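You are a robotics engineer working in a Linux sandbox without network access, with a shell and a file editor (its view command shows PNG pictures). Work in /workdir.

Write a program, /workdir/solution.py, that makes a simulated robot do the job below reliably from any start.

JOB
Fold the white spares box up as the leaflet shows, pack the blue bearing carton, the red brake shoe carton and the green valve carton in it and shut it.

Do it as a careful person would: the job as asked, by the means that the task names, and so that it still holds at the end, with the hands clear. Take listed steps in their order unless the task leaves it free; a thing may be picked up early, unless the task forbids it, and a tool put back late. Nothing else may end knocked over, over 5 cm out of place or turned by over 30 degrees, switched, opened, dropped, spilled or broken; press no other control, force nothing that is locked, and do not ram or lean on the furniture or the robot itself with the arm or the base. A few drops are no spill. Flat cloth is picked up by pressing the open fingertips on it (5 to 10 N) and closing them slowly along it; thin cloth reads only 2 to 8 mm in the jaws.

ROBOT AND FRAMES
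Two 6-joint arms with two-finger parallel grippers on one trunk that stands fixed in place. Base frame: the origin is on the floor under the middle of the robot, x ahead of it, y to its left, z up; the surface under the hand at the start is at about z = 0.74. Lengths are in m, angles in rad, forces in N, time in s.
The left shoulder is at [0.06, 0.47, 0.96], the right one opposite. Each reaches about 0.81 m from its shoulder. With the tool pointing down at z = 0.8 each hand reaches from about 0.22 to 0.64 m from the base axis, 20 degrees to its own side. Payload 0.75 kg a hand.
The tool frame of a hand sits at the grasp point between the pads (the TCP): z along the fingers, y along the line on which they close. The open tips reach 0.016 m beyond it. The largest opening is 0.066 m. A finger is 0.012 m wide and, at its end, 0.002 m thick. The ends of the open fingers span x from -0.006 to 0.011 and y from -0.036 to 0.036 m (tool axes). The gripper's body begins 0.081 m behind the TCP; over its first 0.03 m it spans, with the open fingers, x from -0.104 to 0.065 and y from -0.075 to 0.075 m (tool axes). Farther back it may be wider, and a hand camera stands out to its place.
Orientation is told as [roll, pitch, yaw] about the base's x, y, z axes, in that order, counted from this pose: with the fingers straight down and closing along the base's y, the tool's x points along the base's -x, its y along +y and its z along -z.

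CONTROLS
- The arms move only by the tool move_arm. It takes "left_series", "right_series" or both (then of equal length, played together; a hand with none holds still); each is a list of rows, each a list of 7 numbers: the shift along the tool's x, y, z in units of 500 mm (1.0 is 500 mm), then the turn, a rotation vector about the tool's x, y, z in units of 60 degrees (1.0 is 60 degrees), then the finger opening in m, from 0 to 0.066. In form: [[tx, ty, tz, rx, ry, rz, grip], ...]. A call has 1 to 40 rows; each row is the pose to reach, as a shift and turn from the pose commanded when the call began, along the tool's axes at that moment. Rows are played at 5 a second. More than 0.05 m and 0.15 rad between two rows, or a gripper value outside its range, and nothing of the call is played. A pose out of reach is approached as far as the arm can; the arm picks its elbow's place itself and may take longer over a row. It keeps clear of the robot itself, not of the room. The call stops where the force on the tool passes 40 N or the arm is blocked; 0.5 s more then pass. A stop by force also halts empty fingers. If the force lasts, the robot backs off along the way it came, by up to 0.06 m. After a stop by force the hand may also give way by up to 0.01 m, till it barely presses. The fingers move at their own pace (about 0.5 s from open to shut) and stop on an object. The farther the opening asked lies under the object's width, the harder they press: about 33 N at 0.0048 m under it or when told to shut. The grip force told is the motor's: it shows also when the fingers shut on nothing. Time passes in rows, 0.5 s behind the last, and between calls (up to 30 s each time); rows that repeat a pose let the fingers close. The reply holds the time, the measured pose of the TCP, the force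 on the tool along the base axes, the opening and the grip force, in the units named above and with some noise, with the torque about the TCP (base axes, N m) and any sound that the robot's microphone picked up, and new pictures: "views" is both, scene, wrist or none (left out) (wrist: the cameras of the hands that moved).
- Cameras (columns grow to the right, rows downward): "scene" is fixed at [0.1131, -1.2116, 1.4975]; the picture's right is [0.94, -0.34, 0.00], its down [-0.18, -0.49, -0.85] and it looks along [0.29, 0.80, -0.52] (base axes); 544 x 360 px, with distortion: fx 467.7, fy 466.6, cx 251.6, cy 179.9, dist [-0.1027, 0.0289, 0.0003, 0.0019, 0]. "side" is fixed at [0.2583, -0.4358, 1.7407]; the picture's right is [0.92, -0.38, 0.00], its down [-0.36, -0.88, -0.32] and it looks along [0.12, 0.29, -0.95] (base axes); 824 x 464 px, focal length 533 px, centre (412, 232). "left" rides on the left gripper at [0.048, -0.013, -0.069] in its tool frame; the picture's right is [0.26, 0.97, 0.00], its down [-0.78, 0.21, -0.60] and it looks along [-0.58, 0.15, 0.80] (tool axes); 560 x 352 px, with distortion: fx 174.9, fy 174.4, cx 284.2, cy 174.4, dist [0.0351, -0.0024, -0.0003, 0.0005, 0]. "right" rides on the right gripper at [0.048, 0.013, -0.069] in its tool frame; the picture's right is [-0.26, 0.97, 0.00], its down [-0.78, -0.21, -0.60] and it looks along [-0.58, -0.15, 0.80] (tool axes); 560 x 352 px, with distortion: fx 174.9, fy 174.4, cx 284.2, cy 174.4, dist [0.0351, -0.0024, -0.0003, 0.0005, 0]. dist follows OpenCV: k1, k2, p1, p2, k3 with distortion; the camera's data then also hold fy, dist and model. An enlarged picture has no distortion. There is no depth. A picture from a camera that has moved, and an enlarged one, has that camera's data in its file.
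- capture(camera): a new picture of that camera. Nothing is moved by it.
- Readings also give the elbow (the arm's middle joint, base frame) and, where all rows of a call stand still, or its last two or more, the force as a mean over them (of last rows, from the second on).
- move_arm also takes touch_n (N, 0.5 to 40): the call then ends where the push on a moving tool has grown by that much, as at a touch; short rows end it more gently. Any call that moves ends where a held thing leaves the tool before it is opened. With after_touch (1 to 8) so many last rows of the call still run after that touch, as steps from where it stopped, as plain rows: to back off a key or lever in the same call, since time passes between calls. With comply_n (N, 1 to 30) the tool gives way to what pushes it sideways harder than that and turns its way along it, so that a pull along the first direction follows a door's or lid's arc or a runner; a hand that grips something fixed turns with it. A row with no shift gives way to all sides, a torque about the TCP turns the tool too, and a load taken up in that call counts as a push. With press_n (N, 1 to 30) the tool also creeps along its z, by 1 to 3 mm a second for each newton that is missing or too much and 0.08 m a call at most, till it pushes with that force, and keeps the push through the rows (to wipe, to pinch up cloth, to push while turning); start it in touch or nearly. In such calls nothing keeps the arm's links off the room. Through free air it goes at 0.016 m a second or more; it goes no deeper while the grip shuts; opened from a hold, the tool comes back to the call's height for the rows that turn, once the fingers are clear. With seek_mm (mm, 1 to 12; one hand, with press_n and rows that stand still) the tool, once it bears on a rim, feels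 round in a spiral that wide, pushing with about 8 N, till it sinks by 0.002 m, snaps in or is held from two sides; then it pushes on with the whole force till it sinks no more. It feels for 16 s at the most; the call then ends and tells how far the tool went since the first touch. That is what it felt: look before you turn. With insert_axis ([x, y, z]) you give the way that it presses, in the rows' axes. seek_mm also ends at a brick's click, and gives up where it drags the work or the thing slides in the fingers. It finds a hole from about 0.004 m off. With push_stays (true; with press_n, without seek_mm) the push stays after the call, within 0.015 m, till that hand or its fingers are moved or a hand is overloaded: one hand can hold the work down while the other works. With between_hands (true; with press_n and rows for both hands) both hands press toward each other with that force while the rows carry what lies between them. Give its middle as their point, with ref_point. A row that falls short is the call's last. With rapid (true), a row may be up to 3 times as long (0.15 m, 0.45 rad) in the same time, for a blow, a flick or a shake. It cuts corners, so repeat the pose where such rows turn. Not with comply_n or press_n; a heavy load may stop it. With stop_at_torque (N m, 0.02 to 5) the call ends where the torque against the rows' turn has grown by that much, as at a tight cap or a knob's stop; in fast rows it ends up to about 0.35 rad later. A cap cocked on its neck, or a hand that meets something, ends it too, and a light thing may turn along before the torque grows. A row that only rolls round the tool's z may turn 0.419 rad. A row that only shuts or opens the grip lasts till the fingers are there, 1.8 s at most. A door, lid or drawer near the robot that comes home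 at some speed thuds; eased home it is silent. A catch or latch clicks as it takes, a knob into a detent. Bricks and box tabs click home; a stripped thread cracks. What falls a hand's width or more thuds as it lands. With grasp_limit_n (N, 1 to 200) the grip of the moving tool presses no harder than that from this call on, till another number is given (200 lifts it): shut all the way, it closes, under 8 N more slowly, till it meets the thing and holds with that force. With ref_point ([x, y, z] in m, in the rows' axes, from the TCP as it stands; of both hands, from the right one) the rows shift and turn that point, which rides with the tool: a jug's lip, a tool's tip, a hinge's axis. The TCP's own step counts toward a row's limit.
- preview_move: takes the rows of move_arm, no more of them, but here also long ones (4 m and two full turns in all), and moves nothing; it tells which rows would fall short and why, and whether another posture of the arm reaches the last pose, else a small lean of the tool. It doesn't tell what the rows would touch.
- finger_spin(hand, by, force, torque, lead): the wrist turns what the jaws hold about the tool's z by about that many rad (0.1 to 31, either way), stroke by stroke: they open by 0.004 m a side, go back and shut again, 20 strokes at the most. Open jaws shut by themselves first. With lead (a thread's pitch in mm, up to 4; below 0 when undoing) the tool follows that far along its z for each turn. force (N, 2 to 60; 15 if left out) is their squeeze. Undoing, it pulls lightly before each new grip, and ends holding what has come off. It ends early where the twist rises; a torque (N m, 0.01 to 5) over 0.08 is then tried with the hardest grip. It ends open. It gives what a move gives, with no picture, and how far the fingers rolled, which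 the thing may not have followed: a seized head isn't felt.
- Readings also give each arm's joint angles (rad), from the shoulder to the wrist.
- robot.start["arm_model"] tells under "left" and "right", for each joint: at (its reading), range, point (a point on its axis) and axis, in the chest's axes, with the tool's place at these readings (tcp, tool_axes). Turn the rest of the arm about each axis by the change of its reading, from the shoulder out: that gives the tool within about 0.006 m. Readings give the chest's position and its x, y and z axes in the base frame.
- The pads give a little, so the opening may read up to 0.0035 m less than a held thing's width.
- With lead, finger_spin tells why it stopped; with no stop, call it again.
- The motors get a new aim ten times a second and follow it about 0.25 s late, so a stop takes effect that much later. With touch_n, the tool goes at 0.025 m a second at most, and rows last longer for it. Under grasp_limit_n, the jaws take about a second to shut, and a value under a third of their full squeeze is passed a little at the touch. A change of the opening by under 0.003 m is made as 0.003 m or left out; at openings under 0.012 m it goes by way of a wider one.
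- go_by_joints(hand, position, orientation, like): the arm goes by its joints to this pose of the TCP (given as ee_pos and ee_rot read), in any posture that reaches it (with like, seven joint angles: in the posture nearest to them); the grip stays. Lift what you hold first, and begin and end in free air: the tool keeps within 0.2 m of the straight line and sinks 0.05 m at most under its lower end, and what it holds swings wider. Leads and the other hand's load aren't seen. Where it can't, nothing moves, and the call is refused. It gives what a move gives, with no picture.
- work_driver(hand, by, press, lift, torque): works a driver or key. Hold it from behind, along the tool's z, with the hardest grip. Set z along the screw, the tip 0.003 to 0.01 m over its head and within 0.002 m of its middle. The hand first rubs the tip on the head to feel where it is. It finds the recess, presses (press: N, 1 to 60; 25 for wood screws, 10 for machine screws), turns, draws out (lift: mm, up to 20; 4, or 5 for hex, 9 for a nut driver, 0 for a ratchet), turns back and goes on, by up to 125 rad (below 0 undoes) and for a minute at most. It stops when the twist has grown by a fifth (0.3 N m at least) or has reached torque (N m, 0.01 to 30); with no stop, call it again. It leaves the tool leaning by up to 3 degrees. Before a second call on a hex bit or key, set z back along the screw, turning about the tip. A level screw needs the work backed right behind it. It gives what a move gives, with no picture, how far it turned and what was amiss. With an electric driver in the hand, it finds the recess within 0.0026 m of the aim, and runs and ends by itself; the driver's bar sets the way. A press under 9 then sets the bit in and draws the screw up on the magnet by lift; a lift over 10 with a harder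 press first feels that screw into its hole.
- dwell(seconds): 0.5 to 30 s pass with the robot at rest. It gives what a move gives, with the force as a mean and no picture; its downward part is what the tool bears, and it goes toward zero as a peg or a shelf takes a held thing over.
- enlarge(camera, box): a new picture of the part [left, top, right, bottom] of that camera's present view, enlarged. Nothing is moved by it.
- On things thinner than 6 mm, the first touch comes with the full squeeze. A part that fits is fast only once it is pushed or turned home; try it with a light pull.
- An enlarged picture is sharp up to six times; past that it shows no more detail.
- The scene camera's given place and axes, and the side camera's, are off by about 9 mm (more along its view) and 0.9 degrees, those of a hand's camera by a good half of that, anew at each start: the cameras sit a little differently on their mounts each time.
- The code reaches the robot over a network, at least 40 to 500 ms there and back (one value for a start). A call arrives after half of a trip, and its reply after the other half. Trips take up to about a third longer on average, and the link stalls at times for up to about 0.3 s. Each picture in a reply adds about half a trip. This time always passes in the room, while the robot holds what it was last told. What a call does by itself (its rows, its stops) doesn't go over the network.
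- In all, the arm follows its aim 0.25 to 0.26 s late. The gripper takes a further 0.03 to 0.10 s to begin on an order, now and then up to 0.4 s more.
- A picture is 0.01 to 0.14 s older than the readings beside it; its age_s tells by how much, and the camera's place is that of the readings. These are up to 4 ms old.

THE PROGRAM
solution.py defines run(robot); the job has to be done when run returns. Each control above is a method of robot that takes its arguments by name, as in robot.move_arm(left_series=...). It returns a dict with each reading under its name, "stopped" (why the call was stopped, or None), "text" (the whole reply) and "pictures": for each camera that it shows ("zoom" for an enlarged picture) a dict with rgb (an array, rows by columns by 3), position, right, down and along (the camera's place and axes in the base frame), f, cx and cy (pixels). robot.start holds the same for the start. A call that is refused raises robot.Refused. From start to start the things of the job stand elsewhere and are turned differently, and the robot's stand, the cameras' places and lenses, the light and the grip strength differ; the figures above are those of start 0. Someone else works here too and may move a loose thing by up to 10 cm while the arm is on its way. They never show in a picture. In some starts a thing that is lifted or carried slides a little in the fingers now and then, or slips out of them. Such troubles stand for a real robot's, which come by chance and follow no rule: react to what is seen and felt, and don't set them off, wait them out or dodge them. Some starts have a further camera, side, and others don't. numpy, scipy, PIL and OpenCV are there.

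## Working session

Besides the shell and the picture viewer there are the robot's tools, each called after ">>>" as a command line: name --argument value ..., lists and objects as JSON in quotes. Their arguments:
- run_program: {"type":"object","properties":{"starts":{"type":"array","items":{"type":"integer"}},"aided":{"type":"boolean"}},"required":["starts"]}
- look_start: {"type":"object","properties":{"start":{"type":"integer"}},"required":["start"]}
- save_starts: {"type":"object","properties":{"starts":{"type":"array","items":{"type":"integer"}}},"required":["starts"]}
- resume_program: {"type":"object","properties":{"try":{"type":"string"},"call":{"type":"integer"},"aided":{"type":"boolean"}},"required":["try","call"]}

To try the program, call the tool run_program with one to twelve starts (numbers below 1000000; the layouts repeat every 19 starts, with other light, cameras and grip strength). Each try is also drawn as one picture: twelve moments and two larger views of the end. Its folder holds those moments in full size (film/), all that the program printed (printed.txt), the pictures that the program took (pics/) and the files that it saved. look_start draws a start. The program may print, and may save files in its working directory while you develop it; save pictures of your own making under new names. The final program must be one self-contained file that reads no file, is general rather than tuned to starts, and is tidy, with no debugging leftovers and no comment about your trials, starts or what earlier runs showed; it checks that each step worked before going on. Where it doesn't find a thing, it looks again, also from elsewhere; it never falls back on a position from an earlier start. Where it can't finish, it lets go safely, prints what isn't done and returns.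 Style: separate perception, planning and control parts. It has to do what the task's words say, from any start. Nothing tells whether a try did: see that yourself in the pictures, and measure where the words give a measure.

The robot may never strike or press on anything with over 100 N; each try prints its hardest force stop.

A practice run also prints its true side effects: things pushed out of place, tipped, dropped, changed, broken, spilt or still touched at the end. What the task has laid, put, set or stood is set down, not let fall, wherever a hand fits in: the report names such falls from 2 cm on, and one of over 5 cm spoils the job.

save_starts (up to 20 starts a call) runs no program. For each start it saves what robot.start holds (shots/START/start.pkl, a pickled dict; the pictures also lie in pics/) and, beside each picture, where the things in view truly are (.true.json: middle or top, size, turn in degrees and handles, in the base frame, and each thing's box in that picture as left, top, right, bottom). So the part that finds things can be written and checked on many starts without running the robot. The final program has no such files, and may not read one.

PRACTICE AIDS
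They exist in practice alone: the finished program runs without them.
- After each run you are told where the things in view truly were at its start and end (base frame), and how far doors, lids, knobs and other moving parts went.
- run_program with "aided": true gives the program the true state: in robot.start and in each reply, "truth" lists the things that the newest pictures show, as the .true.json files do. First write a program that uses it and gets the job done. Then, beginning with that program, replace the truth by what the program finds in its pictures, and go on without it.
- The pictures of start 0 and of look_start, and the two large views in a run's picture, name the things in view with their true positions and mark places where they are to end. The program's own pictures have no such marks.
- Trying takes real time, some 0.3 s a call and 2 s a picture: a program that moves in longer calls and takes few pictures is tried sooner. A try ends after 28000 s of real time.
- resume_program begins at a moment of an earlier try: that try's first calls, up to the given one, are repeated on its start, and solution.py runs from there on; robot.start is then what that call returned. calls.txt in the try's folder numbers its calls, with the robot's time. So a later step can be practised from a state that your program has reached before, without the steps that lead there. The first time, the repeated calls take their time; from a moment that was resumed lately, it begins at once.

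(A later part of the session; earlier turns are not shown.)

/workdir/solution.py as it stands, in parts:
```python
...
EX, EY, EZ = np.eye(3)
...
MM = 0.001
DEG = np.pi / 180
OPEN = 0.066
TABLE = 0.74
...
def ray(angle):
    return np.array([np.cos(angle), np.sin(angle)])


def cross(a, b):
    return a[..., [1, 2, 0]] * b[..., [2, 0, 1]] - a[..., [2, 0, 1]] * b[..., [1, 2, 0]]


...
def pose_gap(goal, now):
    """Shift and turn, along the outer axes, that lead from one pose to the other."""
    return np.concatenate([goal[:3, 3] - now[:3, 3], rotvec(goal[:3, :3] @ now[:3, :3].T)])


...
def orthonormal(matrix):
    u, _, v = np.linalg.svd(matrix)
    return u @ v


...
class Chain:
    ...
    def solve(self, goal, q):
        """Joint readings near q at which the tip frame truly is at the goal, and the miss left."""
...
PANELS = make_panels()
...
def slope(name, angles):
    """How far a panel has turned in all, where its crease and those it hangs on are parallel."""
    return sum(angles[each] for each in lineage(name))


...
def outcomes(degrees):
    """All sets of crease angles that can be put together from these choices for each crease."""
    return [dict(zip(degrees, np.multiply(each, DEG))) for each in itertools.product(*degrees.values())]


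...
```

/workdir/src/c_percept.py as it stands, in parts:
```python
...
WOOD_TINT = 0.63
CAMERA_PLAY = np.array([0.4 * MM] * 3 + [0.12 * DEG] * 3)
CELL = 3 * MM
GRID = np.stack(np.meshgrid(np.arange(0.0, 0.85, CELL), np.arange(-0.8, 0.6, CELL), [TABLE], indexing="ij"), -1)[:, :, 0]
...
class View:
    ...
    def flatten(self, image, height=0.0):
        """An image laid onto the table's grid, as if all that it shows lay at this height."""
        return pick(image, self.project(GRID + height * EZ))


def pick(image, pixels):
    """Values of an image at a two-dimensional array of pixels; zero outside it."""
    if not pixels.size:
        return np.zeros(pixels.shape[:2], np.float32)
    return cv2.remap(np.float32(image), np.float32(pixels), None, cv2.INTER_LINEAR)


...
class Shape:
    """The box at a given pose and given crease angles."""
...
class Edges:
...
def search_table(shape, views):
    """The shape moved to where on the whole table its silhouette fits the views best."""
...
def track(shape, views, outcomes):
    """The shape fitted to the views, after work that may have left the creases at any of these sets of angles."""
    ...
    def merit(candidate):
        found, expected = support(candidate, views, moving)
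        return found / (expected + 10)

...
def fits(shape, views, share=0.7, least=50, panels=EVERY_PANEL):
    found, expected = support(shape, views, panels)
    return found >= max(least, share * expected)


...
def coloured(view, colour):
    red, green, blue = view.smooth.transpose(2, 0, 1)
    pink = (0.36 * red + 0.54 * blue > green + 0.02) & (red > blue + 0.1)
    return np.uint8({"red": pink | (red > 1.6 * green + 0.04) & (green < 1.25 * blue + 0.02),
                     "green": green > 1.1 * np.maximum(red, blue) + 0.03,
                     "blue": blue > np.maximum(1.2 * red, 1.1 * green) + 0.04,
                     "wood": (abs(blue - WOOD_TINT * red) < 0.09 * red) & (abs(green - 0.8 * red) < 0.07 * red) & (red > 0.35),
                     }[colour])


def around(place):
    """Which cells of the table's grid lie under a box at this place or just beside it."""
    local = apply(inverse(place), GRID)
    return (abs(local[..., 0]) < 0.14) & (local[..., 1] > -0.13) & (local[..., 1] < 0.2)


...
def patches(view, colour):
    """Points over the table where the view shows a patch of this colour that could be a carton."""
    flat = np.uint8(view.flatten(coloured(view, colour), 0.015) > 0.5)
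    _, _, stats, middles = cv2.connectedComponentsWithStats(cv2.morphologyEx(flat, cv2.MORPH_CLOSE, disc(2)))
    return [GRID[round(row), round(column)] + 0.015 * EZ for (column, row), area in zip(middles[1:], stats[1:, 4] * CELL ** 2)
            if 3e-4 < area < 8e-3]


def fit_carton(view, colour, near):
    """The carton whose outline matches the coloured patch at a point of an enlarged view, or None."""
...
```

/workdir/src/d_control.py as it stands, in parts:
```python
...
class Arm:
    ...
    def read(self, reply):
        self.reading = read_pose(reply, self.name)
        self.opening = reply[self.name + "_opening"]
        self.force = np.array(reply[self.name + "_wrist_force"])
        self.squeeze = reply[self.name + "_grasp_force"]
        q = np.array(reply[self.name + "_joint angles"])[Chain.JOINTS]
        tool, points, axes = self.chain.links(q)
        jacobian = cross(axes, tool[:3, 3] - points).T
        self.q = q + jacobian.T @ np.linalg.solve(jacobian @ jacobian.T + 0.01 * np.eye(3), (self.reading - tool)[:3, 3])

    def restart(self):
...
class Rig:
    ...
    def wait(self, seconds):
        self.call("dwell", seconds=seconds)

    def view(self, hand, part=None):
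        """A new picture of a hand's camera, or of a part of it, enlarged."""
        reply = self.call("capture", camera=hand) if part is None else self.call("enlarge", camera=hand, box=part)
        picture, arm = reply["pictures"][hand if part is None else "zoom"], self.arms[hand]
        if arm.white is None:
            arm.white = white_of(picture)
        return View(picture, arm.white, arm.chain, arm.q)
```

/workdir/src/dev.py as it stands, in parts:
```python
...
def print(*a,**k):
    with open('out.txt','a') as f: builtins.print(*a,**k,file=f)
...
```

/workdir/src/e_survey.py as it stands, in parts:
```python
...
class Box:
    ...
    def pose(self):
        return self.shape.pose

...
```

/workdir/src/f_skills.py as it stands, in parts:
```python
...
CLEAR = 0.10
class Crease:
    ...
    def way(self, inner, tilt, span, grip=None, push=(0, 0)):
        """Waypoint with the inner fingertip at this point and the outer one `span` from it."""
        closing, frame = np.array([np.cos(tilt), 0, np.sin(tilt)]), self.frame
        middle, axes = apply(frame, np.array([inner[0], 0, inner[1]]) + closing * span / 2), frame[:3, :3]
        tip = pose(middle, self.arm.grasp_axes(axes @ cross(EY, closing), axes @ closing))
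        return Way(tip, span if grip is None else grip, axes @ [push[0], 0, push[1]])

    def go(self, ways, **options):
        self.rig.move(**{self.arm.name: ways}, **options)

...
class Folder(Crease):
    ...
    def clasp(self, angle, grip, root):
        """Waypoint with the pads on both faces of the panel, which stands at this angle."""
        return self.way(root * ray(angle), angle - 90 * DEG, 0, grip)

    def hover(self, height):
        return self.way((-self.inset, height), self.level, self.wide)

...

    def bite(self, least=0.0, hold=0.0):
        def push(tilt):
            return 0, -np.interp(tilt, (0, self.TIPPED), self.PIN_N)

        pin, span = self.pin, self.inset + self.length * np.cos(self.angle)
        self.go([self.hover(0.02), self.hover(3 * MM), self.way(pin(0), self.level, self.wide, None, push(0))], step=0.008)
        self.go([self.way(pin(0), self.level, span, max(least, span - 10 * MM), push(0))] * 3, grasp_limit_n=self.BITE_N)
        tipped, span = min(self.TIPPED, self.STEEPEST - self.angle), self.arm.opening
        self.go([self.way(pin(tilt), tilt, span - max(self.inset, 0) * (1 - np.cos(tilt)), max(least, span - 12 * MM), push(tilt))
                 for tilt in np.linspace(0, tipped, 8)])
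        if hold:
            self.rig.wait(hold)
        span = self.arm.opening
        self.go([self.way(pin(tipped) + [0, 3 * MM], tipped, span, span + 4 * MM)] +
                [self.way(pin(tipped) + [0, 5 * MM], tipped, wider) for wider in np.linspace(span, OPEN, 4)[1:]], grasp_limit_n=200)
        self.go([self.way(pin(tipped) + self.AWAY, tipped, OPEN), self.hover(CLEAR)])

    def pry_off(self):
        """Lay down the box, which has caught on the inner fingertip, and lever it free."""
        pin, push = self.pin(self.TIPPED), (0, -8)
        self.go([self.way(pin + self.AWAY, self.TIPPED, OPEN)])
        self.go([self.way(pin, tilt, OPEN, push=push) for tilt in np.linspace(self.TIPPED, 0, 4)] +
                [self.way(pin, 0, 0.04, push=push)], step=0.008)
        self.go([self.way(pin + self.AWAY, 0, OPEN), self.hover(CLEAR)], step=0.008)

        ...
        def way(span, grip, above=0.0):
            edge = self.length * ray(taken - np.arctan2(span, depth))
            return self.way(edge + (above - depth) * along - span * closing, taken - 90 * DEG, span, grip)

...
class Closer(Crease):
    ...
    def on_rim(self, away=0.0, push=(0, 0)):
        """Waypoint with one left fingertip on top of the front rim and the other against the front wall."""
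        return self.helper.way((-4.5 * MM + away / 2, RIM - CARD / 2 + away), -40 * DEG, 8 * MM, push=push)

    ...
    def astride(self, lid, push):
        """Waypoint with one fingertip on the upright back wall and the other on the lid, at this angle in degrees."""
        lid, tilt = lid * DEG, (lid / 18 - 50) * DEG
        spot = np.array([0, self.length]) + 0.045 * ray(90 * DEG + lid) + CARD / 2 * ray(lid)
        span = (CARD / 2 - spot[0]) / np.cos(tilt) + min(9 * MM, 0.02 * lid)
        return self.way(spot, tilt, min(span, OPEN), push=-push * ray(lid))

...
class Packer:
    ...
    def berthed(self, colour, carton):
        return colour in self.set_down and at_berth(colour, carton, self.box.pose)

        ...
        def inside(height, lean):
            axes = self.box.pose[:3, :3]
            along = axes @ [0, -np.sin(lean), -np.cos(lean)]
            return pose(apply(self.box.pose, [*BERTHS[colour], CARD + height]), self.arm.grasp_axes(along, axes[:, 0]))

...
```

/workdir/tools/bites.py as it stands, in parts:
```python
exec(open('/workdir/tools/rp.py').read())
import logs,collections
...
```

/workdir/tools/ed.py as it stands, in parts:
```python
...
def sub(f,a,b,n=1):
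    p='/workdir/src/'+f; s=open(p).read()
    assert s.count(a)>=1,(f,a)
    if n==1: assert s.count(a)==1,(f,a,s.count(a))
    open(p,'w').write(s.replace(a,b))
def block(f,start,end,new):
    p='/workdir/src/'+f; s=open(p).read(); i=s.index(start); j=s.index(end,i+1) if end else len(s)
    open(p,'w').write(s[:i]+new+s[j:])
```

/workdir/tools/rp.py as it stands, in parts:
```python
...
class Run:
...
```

```bash
cd /workdir && awk 'length>120{print FILENAME":"FNR":"$0}' src/[a-z]_*.py | sed 's/src\///'
```

```text
c_percept.py:10:GRID = np.stack(np.meshgrid(np.arange(0.0, 0.85, CELL), np.arange(-0.8, 0.6, CELL), [TABLE], indexing="ij"), -1)[:, :, 0]
c_percept.py:111:        """For the rays from the eye through the points: whether they meet a white face, and at what share of the way."""
c_percept.py:165:        contrast = np.where(self.sign[:, None] == 0, line, step) * cv2.erode(pick(self.view.clear, pixels), window[:, :5])
c_percept.py:173:        return offsets[best] + np.clip(fine, -0.25, 0.25), (merit.max(1) > 0) * np.clip(peak / level[rows, best] * 5 - 1, 0, 1)
c_percept.py:206:            row[:, first + 6 * number:][:, :6] = -np.c_[edges.gradient, cross(edges.point - view.pose[:3, 3], edges.gradient)]
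c_percept.py:231:    maps = [view.flatten(np.clip((view.smooth[..., 2] / (view.smooth[..., 0] + 0.02) - 0.83) / 0.08, -1, 1) * view.clear *
c_percept.py:303:    whiteners = [np.linalg.inv(np.linalg.cholesky(covariance + np.diag(CAMERA_PLAY ** 2))) for *_, covariance in sightings]
c_percept.py:334:                     "wood": (abs(blue - WOOD_TINT * red) < 0.09 * red) & (abs(green - 0.8 * red) < 0.07 * red) & (red > 0.35),
c_percept.py:362:    return [GRID[round(row), round(column)] + 0.015 * EZ for (column, row), area in zip(middles[1:], stats[1:, 4] * CELL ** 2)
c_percept.py:371:    hulls = [cv2.convexHull(contour) for contour in cv2.findContours(mask, cv2.RETR_EXTERNAL, cv2.CHAIN_APPROX_SIMPLE)[0]]
d_control.py:26:        camera = pose(picture["position"], orthonormal(np.array([picture[axis] for axis in ("right", "down", "along")]).T))
d_control.py:41:        self.q = q + jacobian.T @ np.linalg.solve(jacobian @ jacobian.T + 0.01 * np.eye(3), (self.reading - tool)[:3, 3])
d_control.py:139:        """Move through the waypoints. Card that slackens in the jaws stops a call, too; then the move is taken up again."""
d_control.py:169:        """Ease the jaws open and draw both hands back and up, as far as that goes. One may have to wait for the other."""
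e_survey.py:22:    low, high = {"left": ((0.28, -0.10, 0.09), (0.48, 0.10, 0.20)), "right": ((0.29, -0.42, 0.07), (0.52, 0.0, 0.20))}[hand]
f_skills.py:91:        self.go([self.hover(0.02), self.hover(3 * MM), self.way(pin(0), self.level, self.wide, None, push(0))], step=0.008)
f_skills.py:92:        self.go([self.way(pin(0), self.level, span, max(least, span - 10 * MM), push(0))] * 3, grasp_limit_n=self.BITE_N)
f_skills.py:94:        self.go([self.way(pin(tilt), tilt, span - max(self.inset, 0) * (1 - np.cos(tilt)), max(least, span - 12 * MM), push(tilt))
f_skills.py:100:                [self.way(pin(tipped) + [0, 5 * MM], tipped, wider) for wider in np.linspace(span, OPEN, 4)[1:]], grasp_limit_n=200)
f_skills.py:138:            return [self.clasp(angle, 0, root) for angle in np.linspace(first, last, int(abs(last - first) / (6 * DEG)) + 2)]
f_skills.py:169:        rim = self.length * np.cos(self.angle) + PANELS["inner"].length * max(np.cos(slope("inner", self.box.angles)), 0)
f_skills.py:202:        return self.way(outer - OPEN * ray(self.TILT), self.TILT, OPEN, push=7 * (angle - self.angle) * ray(angle + 90 * DEG))
f_skills.py:254:    rig.travel(left=[pin(CLEAR), pin(0.03)], right=[way(80, OPEN, 0.12), way(first, OPEN, CLEAR), way(first, OPEN, 0.08)])
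f_skills.py:372:            ways += [self.way(wall - span * ray(self.SLANT), self.SLANT, span, push=(-2, 0)) for span in np.linspace(0, 0.05, 6)]
f_skills.py:386:        self.helper.go([self.on_rim()] + [self.helper.way(point, -50 * DEG, 0) for point in ((0.03, 0.065), (0.04, 0.125))],
f_skills.py:392:        self.rig.move([self.on_flap(lid, bent, push) for lid in lids], [self.astride(lid + 1 - lead / 2, 6) for lid in lids])
f_skills.py:397:        self.go([self.astride(90, 0), self.way((-0.02, 0.09), -45 * DEG, OPEN), self.way((0.02, 0.24), -20 * DEG, OPEN)])
f_skills.py:441:        self.rig.travel(left=[stand(self.arm, carton.spot + top + height * EZ, lean, 0, OPEN) for height in (0.11, 0.07)])
g_job.py:69:        self.repeat(lambda: Roller(self.box).work(), lambda: self.degrees("front") > 43, outcomes({"front": range(70)}), 7)
g_job.py:91:        self.repeat(lambda: Closer(self.box).raise_lid(), lambda: self.degrees("back") > 27, outcomes({"back": range(60)}), 4, 8 * MM)
g_job.py:99:            strays = [colour for colour in inside if not packer.berthed(colour, inside[colour]) and retaken.count(colour) < 3]
```

```bash
cd /workdir && cp -r src old/src_066 && python3 - <<'EOF'
exec(open('tools/ed.py').read())
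P='c_percept.py'
sub(P,'''GRID = np.stack(np.meshgrid(np.arange(0.0, 0.85, CELL), np.arange(-0.8, 0.6, CELL), [TABLE], indexing="ij"), -1)[:, :, 0]''',
'''GRID = np.stack(np.broadcast_arrays(np.arange(0.0, 0.85, CELL)[:, None], np.arange(-0.8, 0.6, CELL), TABLE), -1)''')
sub(P,'''For the rays from the eye through the points: whether they meet a white face, and at what share of the way.''','''Whether the rays from the eye through the points meet a white face, and at what share of the way.''')
sub(P,'''        contrast = np.where(self.sign[:, None] == 0, line, step) * cv2.erode(pick(self.view.clear, pixels), window[:, :5])
''','''        clear = cv2.erode(pick(self.view.clear, pixels), window[:, :5])
        contrast = np.where(self.sign[:, None] == 0, line, step) * clear
''')
sub(P,'''        return offsets[best] + np.clip(fine, -0.25, 0.25), (merit.max(1) > 0) * np.clip(peak / level[rows, best] * 5 - 1, 0, 1)
''','''        distinct = (merit.max(1) > 0) * np.clip(peak / level[rows, best] * 5 - 1, 0, 1)
        return offsets[best] + np.clip(fine, -0.25, 0.25), distinct
''')
sub(P,'''            row[:, first + 6 * number:][:, :6] = -np.c_[edges.gradient, cross(edges.point - view.pose[:3, 3], edges.gradient)]
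''','''            lever = edges.point - view.pose[:3, 3]
            row[:, first + 6 * number:][:, :6] = -np.c_[edges.gradient, cross(lever, edges.gradient)]
''')
sub(P,'''    maps = [view.flatten(np.clip((view.smooth[..., 2] / (view.smooth[..., 0] + 0.02) - 0.83) / 0.08, -1, 1) * view.clear *
                         np.clip(view.smooth[..., 0] / 0.7, 0, 1)) for view in views]
''','''    def whiteness(view):
        red, _, blue = view.smooth.transpose(2, 0, 1)
        return np.clip((blue / (red + 0.02) - 0.83) / 0.08, -1, 1) * view.clear * np.clip(red / 0.7, 0, 1)

    maps = [view.flatten(whiteness(view)) for view in views]
''')
sub(P,'''np.diag(CAMERA_PLAY ** 2))) for *_, covariance in sightings]''','''np.diag(CAMERA_PLAY ** 2)))
                 for *_, covariance in sightings]''')
block(P,'''    return np.uint8({"red": pink''','''

def around''','''    brown = (abs(blue - WOOD_TINT * red) < 0.09 * red) & (abs(green - 0.8 * red) < 0.07 * red)
    return np.uint8({"red": pink | (red > 1.6 * green + 0.04) & (green < 1.25 * blue + 0.02),
                     "green": green > 1.1 * np.maximum(red, blue) + 0.03,
                     "blue": blue > np.maximum(1.2 * red, 1.1 * green) + 0.04,
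                     "wood": brown & (red > 0.35)}[colour])
''')
sub(P,'''    return [GRID[round(row), round(column)] + 0.015 * EZ for (column, row), area in zip(middles[1:], stats[1:, 4] * CELL ** 2)
            if 3e-4 < area < 8e-3]''','''    return [GRID[round(row), round(column)] + 0.015 * EZ
            for (column, row), area in zip(middles[1:], stats[1:, 4] * CELL ** 2) if 3e-4 < area < 8e-3]''')
sub(P,'''[cv2.convexHull(contour) for contour in cv2.findContours(mask, cv2.RETR_EXTERNAL, cv2.CHAIN_APPROX_SIMPLE)[0]]''','''map(cv2.convexHull, cv2.findContours(mask, cv2.RETR_EXTERNAL, cv2.CHAIN_APPROX_SIMPLE)[0])''')
P='d_control.py'
sub(P,'''        camera = pose(picture["position"], orthonormal(np.array([picture[axis] for axis in ("right", "down", "along")]).T))
''','''        axes = np.column_stack([picture[axis] for axis in ("right", "down", "along")])
        camera = pose(picture["position"], orthonormal(axes))
''')
sub(P,'''        jacobian = cross(axes, tool[:3, 3] - points).T
        self.q = q + jacobian.T @ np.linalg.solve(jacobian @ jacobian.T + 0.01 * np.eye(3), (self.reading - tool)[:3, 3])
''','''        jacobian, miss = cross(axes, tool[:3, 3] - points).T, (self.reading - tool)[:3, 3]
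        self.q = q + jacobian.T @ np.linalg.solve(jacobian @ jacobian.T + 0.01 * np.eye(3), miss)
''')
sub(P,'Card that slackens in the jaws stops a call, too; then the move is taken up again.','Card that slackens in the jaws stops a call, too; then the move goes on.')
sub(P,'Ease the jaws open and draw both hands back and up, as far as that goes. One may have to wait for the other.','Ease the jaws open and draw both hands back and up. One may have to wait for the other.')
sub('e_survey.py','''(0.48, 0.10, 0.20)), "right":''','''(0.48, 0.10, 0.20)),
                 "right":''')
P='f_skills.py'
block(P,'''    def bite(self''','''
    def pry_off''','''    def bite(self, least=0.0, hold=0.0):
        """Bite the panel's edge, tip the hand over and let go. The jaws close to `least` at the most."""
        def pinning(tilt, span, grip):
            return self.way(self.pin(tilt), tilt, span, grip, (0, -np.interp(tilt, (0, self.TIPPED), self.PIN_N)))

        span, level = self.inset + self.length * np.cos(self.angle), (self.pin(0), self.level)
        push = 0, -self.PIN_N[0]
        self.go([self.hover(0.02), self.hover(3 * MM), self.way(*level, self.wide, push=push)], step=0.008)
        self.go([self.way(*level, span, max(least, span - 10 * MM), push)] * 3, grasp_limit_n=self.BITE_N)
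        tipped, span = min(self.TIPPED, self.STEEPEST - self.angle), self.arm.opening
        self.go([pinning(tilt, span - max(self.inset, 0) * (1 - np.cos(tilt)), max(least, span - 12 * MM))
                 for tilt in np.linspace(0, tipped, 8)])
        if hold:
            self.rig.wait(hold)
        pin, spans = self.pin(tipped), np.linspace(self.arm.opening, OPEN, 4)
        self.go([self.way(pin + [0, 3 * MM], tipped, spans[0], spans[0] + 4 * MM)] +
                [self.way(pin + [0, 5 * MM], tipped, span) for span in spans[1:]], grasp_limit_n=200)
        self.go([self.way(pin + self.AWAY, tipped, OPEN), self.hover(CLEAR)])
''')
sub(P,'''            return [self.clasp(angle, 0, root) for angle in np.linspace(first, last, int(abs(last - first) / (6 * DEG)) + 2)]
''','''            count = int(abs(last - first) / (6 * DEG)) + 2
            return [self.clasp(angle, 0, root) for angle in np.linspace(first, last, count)]
''')
sub(P,'''        rim = self.length * np.cos(self.angle) + PANELS["inner"].length * max(np.cos(slope("inner", self.box.angles)), 0)
''','''        overhang = PANELS["inner"].length * max(np.cos(slope("inner", self.box.angles)), 0)
        rim = self.length * np.cos(self.angle) + overhang
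''')
sub(P,'''        return self.way(outer - OPEN * ray(self.TILT), self.TILT, OPEN, push=7 * (angle - self.angle) * ray(angle + 90 * DEG))
''','''        push = 7 * (angle - self.angle) * ray(angle + 90 * DEG)
        return self.way(outer - OPEN * ray(self.TILT), self.TILT, OPEN, push=push)
''')
sub(P,'''pin(0.03)], right=[way(80''','''pin(0.03)],
               right=[way(80''')
sub(P,'''span, push=(-2, 0)) for span in np.linspace(0, 0.05, 6)]''','''span, push=(-2, 0))
                     for span in np.linspace(0, 0.05, 6)]''')
sub(P,'''        self.helper.go([self.on_rim()] + [self.helper.way(point, -50 * DEG, 0) for point in ((0.03, 0.065), (0.04, 0.125))],
                       step=0.015)
''','''        aside = [self.helper.way(point, -50 * DEG, 0) for point in ((0.03, 0.065), (0.04, 0.125))]
        self.helper.go([self.on_rim()] + aside, step=0.015)
''')
sub(P,'''for lid in lids], [self.astride(lid + 1''','''for lid in lids],
                      [self.astride(lid + 1''')
sub(P,'''-45 * DEG, OPEN), self.way((0.02, 0.24)''','''-45 * DEG, OPEN),
                 self.way((0.02, 0.24)''')
sub(P,'''lean, 0, OPEN) for height in (0.11, 0.07)])''','''lean, 0, OPEN)
                              for height in (0.11, 0.07)])''')
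P='g_job.py'
sub(P,'''> 43, outcomes({"front": range(70)}), 7)''','''> 43,
                    outcomes({"front": range(70)}), 7)''')
sub(P,'''> 27, outcomes({"back": range(60)}), 4, 8 * MM)''','''> 27,
                    outcomes({"back": range(60)}), 4, 8 * MM)''')
sub(P,'''[colour for colour in inside if not packer.berthed(colour, inside[colour]) and retaken.count(colour) < 3]''','''[colour for colour, carton in inside.items()
                      if not packer.berthed(colour, carton) and retaken.count(colour) < 3]''')
EOF
awk 'length>120{print FILENAME":"FNR":"$0}' src/[a-z]_*.py; python3 tools/mock.py 1 5; cat > /tmp/t.py <<'EOF'
exec(open('/workdir/tools/rp.py').read())
R=Run('/workdir/runs/062_start216'); print(GRID.shape,GRID[3,4])
for e in R.looks[::9]:
    vs=[R.view(v) for v in e['views']]; sh=track(search_table(Shape(*e['guess']),vs),vs,e['worked']); print(e['n'],e['ok'],fits(sh,vs),(pose_gap(sh.pose,e['out'][0])*1000).round(1))
for e in R.cartons[:3]:
    v=R.view(e['view']); print(fit_carton(v,e['colour'],e['near']).spot,patches(v,e['colour']),coloured(v,'wood').mean())
EOF
python3 /tmp/t.py; cat src/[a-z]_*.py > solution.py; python3 -m py_compile solution.py
```

```text
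Stopped, as the lid does not stay shut. Not done: shutting the box.
1 mock ok 854 300
Stopped, as the lid does not stay shut. Not done: shutting the box.
5 mock ok 854 300
(284, 467, 3) [ 0.009 -0.788  0.74 ]
64 False True [-10.8  32.5   0.    0.    0.  363.6]
119 True True [-0.  0.  0.  0.  0.  0.]
213 True True [0. 0. 0. 0. 0. 0.]
268 True True [ 0. -0.  0.  0.  0. -0.]
391 True True [0. 0. 0. 0. 0. 0.]
459 True True [ 0.  0.  0.  0.  0. -0.]
513 True True [-0.  0.  0.  0.  0.  0.]
635 True True [-0.  0.  0.  0.  0.  0.]
859 True True [ 0.  0.  0.  0.  0. -0.]
[0.48685099 0.13905513 0.74      ] [array([0.48 , 0.142, 0.755])] 0.8105918367346939
[0.59450292 0.09354004 0.74      ] [array([0.591, 0.094, 0.755])] 0.6873673469387755
[0.37408295 0.16486511 0.74      ] [array([0.369, 0.169, 0.755])] 0.8167602040816326
```

```bash
cd /workdir && cat src/[a-z]_*.py | cmp - solution.py && echo clean build && ls runs | tail -3 && cp solution.py old/solution_a.py && md5sum solution.py
```

```text
clean build
064_start220
065_start220
066_start215
da9220aebf69f8fc0c5b7a75dcd462d2  solution.py
```

>>> run_program --starts '[300,301,302,303,304,305,306,307,308,309]'

```text
start 300: the program ran to its end; ended at 1320 s after 601 calls; force stops 0; side effects: none; picture: runs/067_start300/film.png
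truly, at the start (base frame, m): white spares box middle [0.451, -0.132, 0.741], turned 174.0 degrees; blue bearing carton middle [0.444, 0.27, 0.749], turned 96.0 degrees; white spares box inside top [0.451, -0.134, 0.743], turned 174.0 degrees; red brake shoe carton middle [0.469, 0.134, 0.749], turned 119.0 degrees; green valve carton middle [0.58, 0.256, 0.749], turned -63.0 degrees; grey hip guide middle [0.385, 0.422, 0.781], turned -90.0 degrees; white spares box inner wall middle [0.468, 0.034, 0.741], turned to -0.0 degrees (shut 90.0, open 0.0); white spares box right side middle [0.323, -0.12, 0.741], turned to 0.0 degrees (shut 90.0, open 0.0); white spares box right front ear middle [0.334, -0.013, 0.741], turned to -0.0 degrees (shut 90.0, open 0.0); white spares box wall top middle [0.465, 0.005, 0.741], turned to -0.0 degrees (shut 90.0, open 0.0); grey hip guide middle [0.53, 0.422, 0.781], turned -90.0 degrees; white spares box front wall middle [0.462, -0.024, 0.741], turned to -0.0 degrees (shut 90.0, open 0.0); white spares box right back ear middle [0.313, -0.227, 0.741], turned to 0.0 degrees (shut 90.0, open 0.0); green foam cell middle [0.36, 0.495, 0.768], turned -88.0 degrees; yellow foam cell middle [0.443, 0.495, 0.762], turned -88.0 degrees; white spares box back wall middle [0.44, -0.24, 0.741], turned to -0.0 degrees (shut 90.0, open 0.0)
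truly, at the end (base frame, m): white spares box middle [0.383, -0.079, 0.741], turned -168.0 degrees; blue bearing carton middle [0.346, -0.056, 0.752], turned 101.0 degrees; white spares box inside top [0.383, -0.081, 0.743], turned -168.0 degrees; red brake shoe carton middle [0.412, -0.054, 0.752], turned 101.0 degrees; green valve carton middle [0.367, -0.12, 0.752], turned -79.0 degrees; white spares box lid middle [0.384, -0.086, 0.791], turned to 94.7 degrees (shut 90.0, open 0.0); white spares box wall top middle [0.367, -0.002, 0.795], turned to 84.7 degrees (shut 90.0, open 0.0); white spares box inner wall middle [0.367, -0.006, 0.769], turned to 94.5 degrees (shut 90.0, open 0.0); white spares box lid flap middle [0.369, -0.011, 0.766], turned to 86.9 degrees (shut 90.0, open 0.0); white spares box front wall middle [0.366, 0.001, 0.768], turned to 89.5 degrees (shut 90.0, open 0.0); white spares box right lid wing middle [0.288, -0.104, 0.771], turned to 88.1 degrees (shut 90.0, open 0.0); white spares box right side middle [0.283, -0.1, 0.768], turned to 89.7 degrees (shut 90.0, open 0.0); white spares box right front ear middle [0.296, -0.017, 0.768], turned to 89.6 degrees (shut 90.0, open 0.0); white spares box back wall middle [0.399, -0.16, 0.768], turned to 87.8 degrees (shut 90.0, open 0.0); white spares box right back ear middle [0.328, -0.171, 0.768], turned to 89.5 degrees (shut 90.0, open 0.0); white spares box left front ear middle [0.437, 0.012, 0.768], turned to 89.6 degrees (shut 90.0, open 0.0)
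truly, parts that move: white spares box inner wall turns from 90 (shut) to 0 (open) degrees: -0 at the start, -0 to 136.4 on the way, 94.5 at the end; white spares box right side turns from 90 (shut) to 0 (open) degrees: 0 at the start, 0 to 143.6 on the way, 89.7 at the end; white spares box right front ear turns from 90 (shut) to 0 (open) degrees: -0 at the start, -16.1 to 152.8 on the way, 89.6 at the end; white spares box wall top turns from 90 (shut) to 0 (open) degrees: -0 at the start, -0.4 to 86.6 on the way, 84.7 at the end; white spares box front wall turns from 90 (shut) to 0 (open) degrees: -0 at the start, -1.1 to 90.8 on the way, 89.5 at the end; white spares box right back ear turns from 90 (shut) to 0 (open) degrees: 0 at the start, -16.4 to 153.4 on the way, 89.5 at the end; white spares box back wall turns from 90 (shut) to 0 (open) degrees: -0 at the start, -0.8 to 90.5 on the way, 87.8 at the end; white spares box right lid wing turns from 90 (shut) to 0 (open) degrees: 0 at the start, 0 to 145.7 on the way, 88.1 at the end
The box is folded, packed and shut.

start 301: the program ran to its end; ended at 1552 s after 742 calls; force stops 1, the hardest at 40 N; side effects: none; picture: runs/067_start301/film.png
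truly, at the start (base frame, m): white spares box middle [0.401, -0.106, 0.741], turned 169.0 degrees; blue bearing carton middle [0.616, 0.297, 0.749], turned -146.0 degrees; white spares box inside top [0.401, -0.108, 0.743], turned 169.0 degrees; red brake shoe carton middle [0.415, 0.164, 0.749], turned -63.0 degrees; green valve carton middle [0.437, 0.338, 0.749], turned -147.0 degrees; white spares box right side middle [0.275, -0.082, 0.741], turned to 0.0 degrees (shut 90.0, open 0.0); white spares box right front ear middle [0.295, 0.023, 0.741], turned to -0.0 degrees (shut 90.0, open 0.0); white spares box right back ear middle [0.255, -0.188, 0.741], turned to 0.0 degrees (shut 90.0, open 0.0); grey hip guide middle [0.335, 0.422, 0.781], turned -90.0 degrees; white spares box front wall middle [0.421, 0.0, 0.741], turned to -0.0 degrees (shut 90.0, open 0.0); white spares box back wall middle [0.381, -0.213, 0.741], turned to -0.0 degrees (shut 90.0, open 0.0); white spares box wall top middle [0.427, 0.03, 0.741], turned to -0.0 degrees (shut 90.0, open 0.0); grey hip guide middle [0.48, 0.422, 0.781], turned -90.0 degrees; white spares box inner wall middle [0.432, 0.058, 0.741], turned to -0.0 degrees (shut 90.0, open 0.0); white spares box right lid wing middle [0.245, -0.295, 0.741], turned to 0.0 degrees (shut 90.0, open 0.0); green foam cell middle [0.31, 0.495, 0.768], turned -88.0 degrees
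truly, at the end (base frame, m): white spares box middle [0.371, -0.083, 0.741], turned -169.0 degrees; blue bearing carton middle [0.335, -0.063, 0.752], turned 101.0 degrees; white spares box inside top [0.371, -0.085, 0.743], turned -169.0 degrees; red brake shoe carton middle [0.4, -0.058, 0.752], turned -79.0 degrees; green valve carton middle [0.359, -0.127, 0.752], turned 102.0 degrees; white spares box lid middle [0.372, -0.09, 0.794], turned to 92.7 degrees (shut 90.0, open 0.0); white spares box wall top middle [0.355, -0.006, 0.795], turned to 85.9 degrees (shut 90.0, open 0.0); white spares box lid flap middle [0.357, -0.014, 0.771], turned to 87.0 degrees (shut 90.0, open 0.0); white spares box inner wall middle [0.356, -0.01, 0.769], turned to 93.3 degrees (shut 90.0, open 0.0); white spares box right lid wing middle [0.276, -0.106, 0.774], turned to 88.0 degrees (shut 90.0, open 0.0); white spares box front wall middle [0.355, -0.003, 0.768], turned to 89.5 degrees (shut 90.0, open 0.0); white spares box right front ear middle [0.285, -0.021, 0.768], turned to 89.6 degrees (shut 90.0, open 0.0); white spares box right side middle [0.271, -0.103, 0.768], turned to 89.7 degrees (shut 90.0, open 0.0); white spares box back wall middle [0.387, -0.164, 0.768], turned to 87.6 degrees (shut 90.0, open 0.0); white spares box left lid wing middle [0.468, -0.068, 0.774], turned to 88.0 degrees (shut 90.0, open 0.0); white spares box right back ear middle [0.316, -0.174, 0.768], turned to 89.5 degrees (shut 90.0, open 0.0)
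truly, parts that move: white spares box right side turns from 90 (shut) to 0 (open) degrees: 0 at the start, 0 to 142.7 on the way, 89.7 at the end; white spares box right front ear turns from 90 (shut) to 0 (open) degrees: -0 at the start, -13.9 to 153.6 on the way, 89.6 at the end; white spares box right back ear turns from 90 (shut) to 0 (open) degrees: 0 at the start, -14.1 to 152.9 on the way, 89.5 at the end; white spares box front wall turns from 90 (shut) to 0 (open) degrees: -0 at the start, -3.5 to 91.8 on the way, 89.5 at the end; white spares box back wall turns from 90 (shut) to 0 (open) degrees: -0 at the start, -1.4 to 90.5 on the way, 87.6 at the end; white spares box wall top turns from 90 (shut) to 0 (open) degrees: -0 at the start, -0.4 to 88 on the way, 85.9 at the end; white spares box inner wall turns from 90 (shut) to 0 (open) degrees: -0 at the start, -0 to 137.9 on the way, 93.3 at the end; white spares box right lid wing turns from 90 (shut) to 0 (open) degrees: 0 at the start, 0 to 146.3 on the way, 88 at the end
Starting this step afresh: stopped in row 8 (right hand): the force on the tool passed its limit at 40 N (the readings are from after the stop); the commanded pose is now the measured one
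The box is folded, packed and shut.

start 302: the program ran to its end; ended at 1313 s after 659 calls; force stops 1, the hardest at 40 N; side effects: none; picture: runs/067_start302/film.png
truly, at the start (base frame, m): white spares box middle [0.455, -0.188, 0.741], turned -178.0 degrees; blue bearing carton middle [0.502, 0.142, 0.749], turned -167.0 degrees; white spares box inside top [0.455, -0.19, 0.743], turned -178.0 degrees; red brake shoe carton middle [0.394, 0.109, 0.749], turned -108.0 degrees; green valve carton middle [0.281, 0.011, 0.749], turned 119.0 degrees; white spares box right side middle [0.327, -0.193, 0.741], turned to 0.0 degrees (shut 90.0, open 0.0); white spares box right back ear middle [0.331, -0.3, 0.741], turned to 0.0 degrees (shut 90.0, open 0.0); white spares box back wall middle [0.459, -0.296, 0.741], turned to -0.0 degrees (shut 90.0, open 0.0); grey hip guide middle [0.335, 0.272, 0.781], turned -90.0 degrees; white spares box right front ear middle [0.323, -0.085, 0.741], turned to -0.0 degrees (shut 90.0, open 0.0); white spares box right lid wing middle [0.345, -0.407, 0.741], turned to 0.0 degrees (shut 90.0, open 0.0); white spares box front wall middle [0.451, -0.08, 0.741], turned to -0.0 degrees (shut 90.0, open 0.0); white spares box lid middle [0.462, -0.399, 0.741], turned to 0.0 degrees (shut 90.0, open 0.0); white spares box wall top middle [0.45, -0.05, 0.741], turned to -0.0 degrees (shut 90.0, open 0.0); white spares box inner wall middle [0.449, -0.021, 0.741], turned to -0.0 degrees (shut 90.0, open 0.0); grey hip guide middle [0.48, 0.272, 0.781], turned -90.0 degrees
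truly, at the end (base frame, m): white spares box middle [0.384, -0.086, 0.741], turned -169.0 degrees; blue bearing carton middle [0.345, -0.058, 0.752], turned 101.0 degrees; white spares box inside top [0.384, -0.087, 0.743], turned -169.0 degrees; red brake shoe carton middle [0.412, -0.062, 0.752], turned -79.0 degrees; green valve carton middle [0.37, -0.129, 0.752], turned 101.0 degrees; white spares box lid middle [0.385, -0.093, 0.791], turned to 94.7 degrees (shut 90.0, open 0.0); white spares box wall top middle [0.369, -0.009, 0.795], turned to 84.6 degrees (shut 90.0, open 0.0); white spares box inner wall middle [0.369, -0.012, 0.769], turned to 94.6 degrees (shut 90.0, open 0.0); white spares box lid flap middle [0.37, -0.017, 0.766], turned to 85.1 degrees (shut 90.0, open 0.0); white spares box front wall middle [0.368, -0.005, 0.768], turned to 89.5 degrees (shut 90.0, open 0.0); white spares box right lid wing middle [0.289, -0.109, 0.771], turned to 88.1 degrees (shut 90.0, open 0.0); white spares box right side middle [0.284, -0.105, 0.768], turned to 89.7 degrees (shut 90.0, open 0.0); white spares box right front ear middle [0.298, -0.023, 0.768], turned to 89.6 degrees (shut 90.0, open 0.0); white spares box back wall middle [0.4, -0.167, 0.768], turned to 87.8 degrees (shut 90.0, open 0.0); white spares box right back ear middle [0.328, -0.176, 0.768], turned to 89.5 degrees (shut 90.0, open 0.0); white spares box left front ear middle [0.44, 0.005, 0.768], turned to 89.6 degrees (shut 90.0, open 0.0)
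truly, parts that move: white spares box right side turns from 90 (shut) to 0 (open) degrees: 0 at the start, 0 to 144.6 on the way, 89.7 at the end; white spares box right back ear turns from 90 (shut) to 0 (open) degrees: 0 at the start, -19.5 to 153.7 on the way, 89.5 at the end; white spares box back wall turns from 90 (shut) to 0 (open) degrees: -0 at the start, -0.3 to 90.5 on the way, 87.8 at the end; white spares box right front ear turns from 90 (shut) to 0 (open) degrees: -0 at the start, -19.3 to 153.1 on the way, 89.6 at the end; white spares box right lid wing turns from 90 (shut) to 0 (open) degrees: 0 at the start, 0 to 146.5 on the way, 88.1 at the end; white spares box front wall turns from 90 (shut) to 0 (open) degrees: -0 at the start, -2.3 to 90.5 on the way, 89.5 at the end; white spares box lid turns from 90 (shut) to 0 (open) degrees: 0 at the start, -0.6 to 94.7 on the way, 94.7 at the end; white spares box wall top turns from 90 (shut) to 0 (open) degrees: -0 at the start, -0.3 to 86.9 on the way, 84.6 at the end
Starting this step afresh: stopped in row 1 (right hand): the force on the tool passed its limit at 40 N (the readings are from after the stop); the commanded pose is now the measured one
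The box is folded, packed and shut.

start 303: the program ran to its end; ended at 1255 s after 609 calls; force stops 0; side effects: none; picture: runs/067_start303/film.png
truly, at the start (base frame, m): white spares box middle [0.452, -0.117, 0.741], turned -175.0 degrees; blue bearing carton middle [0.409, 0.3, 0.749], turned -103.0 degrees; white spares box inside top [0.452, -0.119, 0.743], turned -175.0 degrees; red brake shoe carton middle [0.433, 0.146, 0.749], turned -33.0 degrees; green valve carton middle [0.6, 0.219, 0.749], turned 132.0 degrees; grey hip guide middle [0.385, 0.372, 0.781], turned -90.0 degrees; white spares box right side middle [0.324, -0.127, 0.741], turned to 0.0 degrees (shut 90.0, open 0.0); white spares box right front ear middle [0.316, -0.02, 0.741], turned to -0.0 degrees (shut 90.0, open 0.0); grey hip guide middle [0.53, 0.372, 0.781], turned -90.0 degrees; white spares box inner wall middle [0.439, 0.05, 0.741], turned to -0.0 degrees (shut 90.0, open 0.0); white spares box front wall middle [0.444, -0.009, 0.741], turned to -0.0 degrees (shut 90.0, open 0.0); white spares box right back ear middle [0.333, -0.234, 0.741], turned to 0.0 degrees (shut 90.0, open 0.0); white spares box wall top middle [0.441, 0.021, 0.741], turned to -0.0 degrees (shut 90.0, open 0.0); green foam cell middle [0.36, 0.445, 0.768], turned -88.0 degrees; yellow foam cell middle [0.443, 0.445, 0.762], turned -88.0 degrees; white spares box back wall middle [0.461, -0.225, 0.741], turned to -0.0 degrees (shut 90.0, open 0.0)
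truly, at the end (base frame, m): white spares box middle [0.38, -0.079, 0.741], turned -168.0 degrees; blue bearing carton middle [0.344, -0.06, 0.752], turned -78.0 degrees; white spares box inside top [0.381, -0.081, 0.743], turned -168.0 degrees; red brake shoe carton middle [0.41, -0.056, 0.752], turned -78.0 degrees; green valve carton middle [0.365, -0.122, 0.752], turned 101.0 degrees; white spares box lid middle [0.382, -0.086, 0.792], turned to 94.1 degrees (shut 90.0, open 0.0); white spares box wall top middle [0.364, -0.002, 0.795], turned to 83.3 degrees (shut 90.0, open 0.0); white spares box inner wall middle [0.365, -0.006, 0.769], turned to 95.9 degrees (shut 90.0, open 0.0); white spares box lid flap middle [0.366, -0.01, 0.767], turned to 85.7 degrees (shut 90.0, open 0.0); white spares box front wall middle [0.363, 0.001, 0.768], turned to 89.5 degrees (shut 90.0, open 0.0); white spares box right lid wing middle [0.286, -0.103, 0.771], turned to 88.1 degrees (shut 90.0, open 0.0); white spares box right side middle [0.281, -0.1, 0.768], turned to 89.7 degrees (shut 90.0, open 0.0); white spares box right front ear middle [0.293, -0.017, 0.768], turned to 89.6 degrees (shut 90.0, open 0.0); white spares box back wall middle [0.398, -0.16, 0.768], turned to 87.7 degrees (shut 90.0, open 0.0); white spares box right back ear middle [0.326, -0.171, 0.768], turned to 89.5 degrees (shut 90.0, open 0.0); white spares box left lid wing middle [0.477, -0.063, 0.771], turned to 88.1 degrees (shut 90.0, open 0.0)
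truly, parts that move: white spares box right side turns from 90 (shut) to 0 (open) degrees: 0 at the start, 0 to 144.3 on the way, 89.7 at the end; white spares box right front ear turns from 90 (shut) to 0 (open) degrees: -0 at the start, -18.3 to 153.5 on the way, 89.6 at the end; white spares box inner wall turns from 90 (shut) to 0 (open) degrees: -0 at the start, -0 to 137 on the way, 95.9 at the end; white spares box front wall turns from 90 (shut) to 0 (open) degrees: -0 at the start, -2.6 to 90.8 on the way, 89.5 at the end; white spares box right back ear turns from 90 (shut) to 0 (open) degrees: 0 at the start, -18.5 to 153.8 on the way, 89.5 at the end; white spares box wall top turns from 90 (shut) to 0 (open) degrees: -0 at the start, -0.5 to 85.1 on the way, 83.3 at the end; white spares box back wall turns from 90 (shut) to 0 (open) degrees: -0 at the start, -0.9 to 90.5 on the way, 87.7 at the end; white spares box right lid wing turns from 90 (shut) to 0 (open) degrees: 0 at the start, 0 to 146.1 on the way, 88.1 at the end
The box is folded, packed and shut.

start 304: the program ran to its end; ended at 1519 s after 683 calls; force stops 0; side effects: none; picture: runs/067_start304/film.png
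truly, at the start (base frame, m): white spares box middle [0.474, -0.168, 0.741], turned 163.0 degrees; blue bearing carton middle [0.361, 0.139, 0.749], turned 21.0 degrees; white spares box inside top [0.473, -0.17, 0.743], turned 163.0 degrees; red brake shoe carton middle [0.565, 0.133, 0.749], turned 143.0 degrees; green valve carton middle [0.342, 0.055, 0.749], turned 156.0 degrees; white spares box back wall middle [0.442, -0.272, 0.741], turned to -0.0 degrees (shut 90.0, open 0.0); white spares box right back ear middle [0.32, -0.233, 0.741], turned to 0.0 degrees (shut 90.0, open 0.0); white spares box right side middle [0.352, -0.13, 0.741], turned to 0.0 degrees (shut 90.0, open 0.0); white spares box lid middle [0.412, -0.37, 0.741], turned to 0.0 degrees (shut 90.0, open 0.0); grey hip guide middle [0.385, 0.272, 0.781], turned -90.0 degrees; white spares box right lid wing middle [0.298, -0.338, 0.741], turned to 0.0 degrees (shut 90.0, open 0.0); white spares box left back ear middle [0.565, -0.309, 0.741], turned to 0.0 degrees (shut 90.0, open 0.0); white spares box left side middle [0.596, -0.206, 0.741], turned to 0.0 degrees (shut 90.0, open 0.0); white spares box front wall middle [0.506, -0.065, 0.741], turned to -0.0 degrees (shut 90.0, open 0.0); white spares box right front ear middle [0.383, -0.028, 0.741], turned to -0.0 degrees (shut 90.0, open 0.0); white spares box left lid wing middle [0.523, -0.408, 0.741], turned to 0.0 degrees (shut 90.0, open 0.0)
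truly, at the end (base frame, m): white spares box middle [0.385, -0.082, 0.741], turned -169.0 degrees; blue bearing carton middle [0.349, -0.062, 0.752], turned -79.0 degrees; white spares box inside top [0.385, -0.084, 0.743], turned -169.0 degrees; red brake shoe carton middle [0.415, -0.058, 0.752], turned 101.0 degrees; green valve carton middle [0.371, -0.127, 0.752], turned 101.0 degrees; white spares box lid middle [0.386, -0.089, 0.791], turned to 94.2 degrees (shut 90.0, open 0.0); white spares box wall top middle [0.37, -0.005, 0.795], turned to 83.7 degrees (shut 90.0, open 0.0); white spares box inner wall middle [0.371, -0.009, 0.769], turned to 95.5 degrees (shut 90.0, open 0.0); white spares box lid flap middle [0.372, -0.013, 0.766], turned to 85.8 degrees (shut 90.0, open 0.0); white spares box front wall middle [0.369, -0.002, 0.768], turned to 89.5 degrees (shut 90.0, open 0.0); white spares box right lid wing middle [0.29, -0.105, 0.771], turned to 88.1 degrees (shut 90.0, open 0.0); white spares box right front ear middle [0.299, -0.019, 0.768], turned to 89.6 degrees (shut 90.0, open 0.0); white spares box right side middle [0.285, -0.102, 0.768], turned to 89.7 degrees (shut 90.0, open 0.0); white spares box back wall middle [0.401, -0.163, 0.768], turned to 88.2 degrees (shut 90.0, open 0.0); white spares box right back ear middle [0.329, -0.173, 0.768], turned to 89.5 degrees (shut 90.0, open 0.0); white spares box left front ear middle [0.441, 0.008, 0.768], turned to 89.6 degrees (shut 90.0, open 0.0)
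truly, parts that move: white spares box back wall turns from 90 (shut) to 0 (open) degrees: -0 at the start, -0.2 to 90.5 on the way, 88.2 at the end; white spares box right back ear turns from 90 (shut) to 0 (open) degrees: 0 at the start, -16.7 to 153.5 on the way, 89.5 at the end; white spares box right side turns from 90 (shut) to 0 (open) degrees: 0 at the start, 0 to 143.6 on the way, 89.7 at the end; white spares box lid turns from 90 (shut) to 0 (open) degrees: 0 at the start, -0.3 to 94.2 on the way, 94.2 at the end; white spares box right lid wing turns from 90 (shut) to 0 (open) degrees: 0 at the start, 0 to 145.1 on the way, 88.1 at the end; white spares box left back ear turns from 90 (shut) to 0 (open) degrees: 0 at the start, -16.4 to 155.3 on the way, 90.2 at the end; white spares box left side turns from 90 (shut) to 0 (open) degrees: 0 at the start, 0 to 143.6 on the way, 89.7 at the end; white spares box front wall turns from 90 (shut) to 0 (open) degrees: -0 at the start, -2.1 to 91.1 on the way, 89.5 at the end
The box is folded, packed and shut.

start 305: the program ran to its end; ended at 1293 s after 592 calls; force stops 0; side effects: none; picture: runs/067_start305/film.png
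truly, at the start (base frame, m): white spares box middle [0.399, -0.121, 0.741], turned 173.0 degrees; blue bearing carton middle [0.57, 0.213, 0.749], turned -126.0 degrees; white spares box inside top [0.399, -0.123, 0.743], turned 173.0 degrees; red brake shoe carton middle [0.559, 0.107, 0.749], turned -120.0 degrees; green valve carton middle [0.418, 0.196, 0.749], turned -174.0 degrees; white spares box right side middle [0.272, -0.105, 0.741], turned to 0.0 degrees (shut 90.0, open 0.0); grey hip guide middle [0.335, 0.322, 0.781], turned -90.0 degrees; white spares box front wall middle [0.413, -0.014, 0.741], turned to -0.0 degrees (shut 90.0, open 0.0); white spares box right front ear middle [0.286, 0.002, 0.741], turned to -0.0 degrees (shut 90.0, open 0.0); white spares box wall top middle [0.417, 0.016, 0.741], turned to -0.0 degrees (shut 90.0, open 0.0); grey hip guide middle [0.48, 0.322, 0.781], turned -90.0 degrees; white spares box back wall middle [0.385, -0.229, 0.741], turned to -0.0 degrees (shut 90.0, open 0.0); white spares box right back ear middle [0.258, -0.211, 0.741], turned to 0.0 degrees (shut 90.0, open 0.0); white spares box inner wall middle [0.421, 0.045, 0.741], turned to -0.0 degrees (shut 90.0, open 0.0); white spares box left side middle [0.526, -0.138, 0.741], turned to 0.0 degrees (shut 90.0, open 0.0); yellow foam cell middle [0.393, 0.395, 0.762], turned -88.0 degrees
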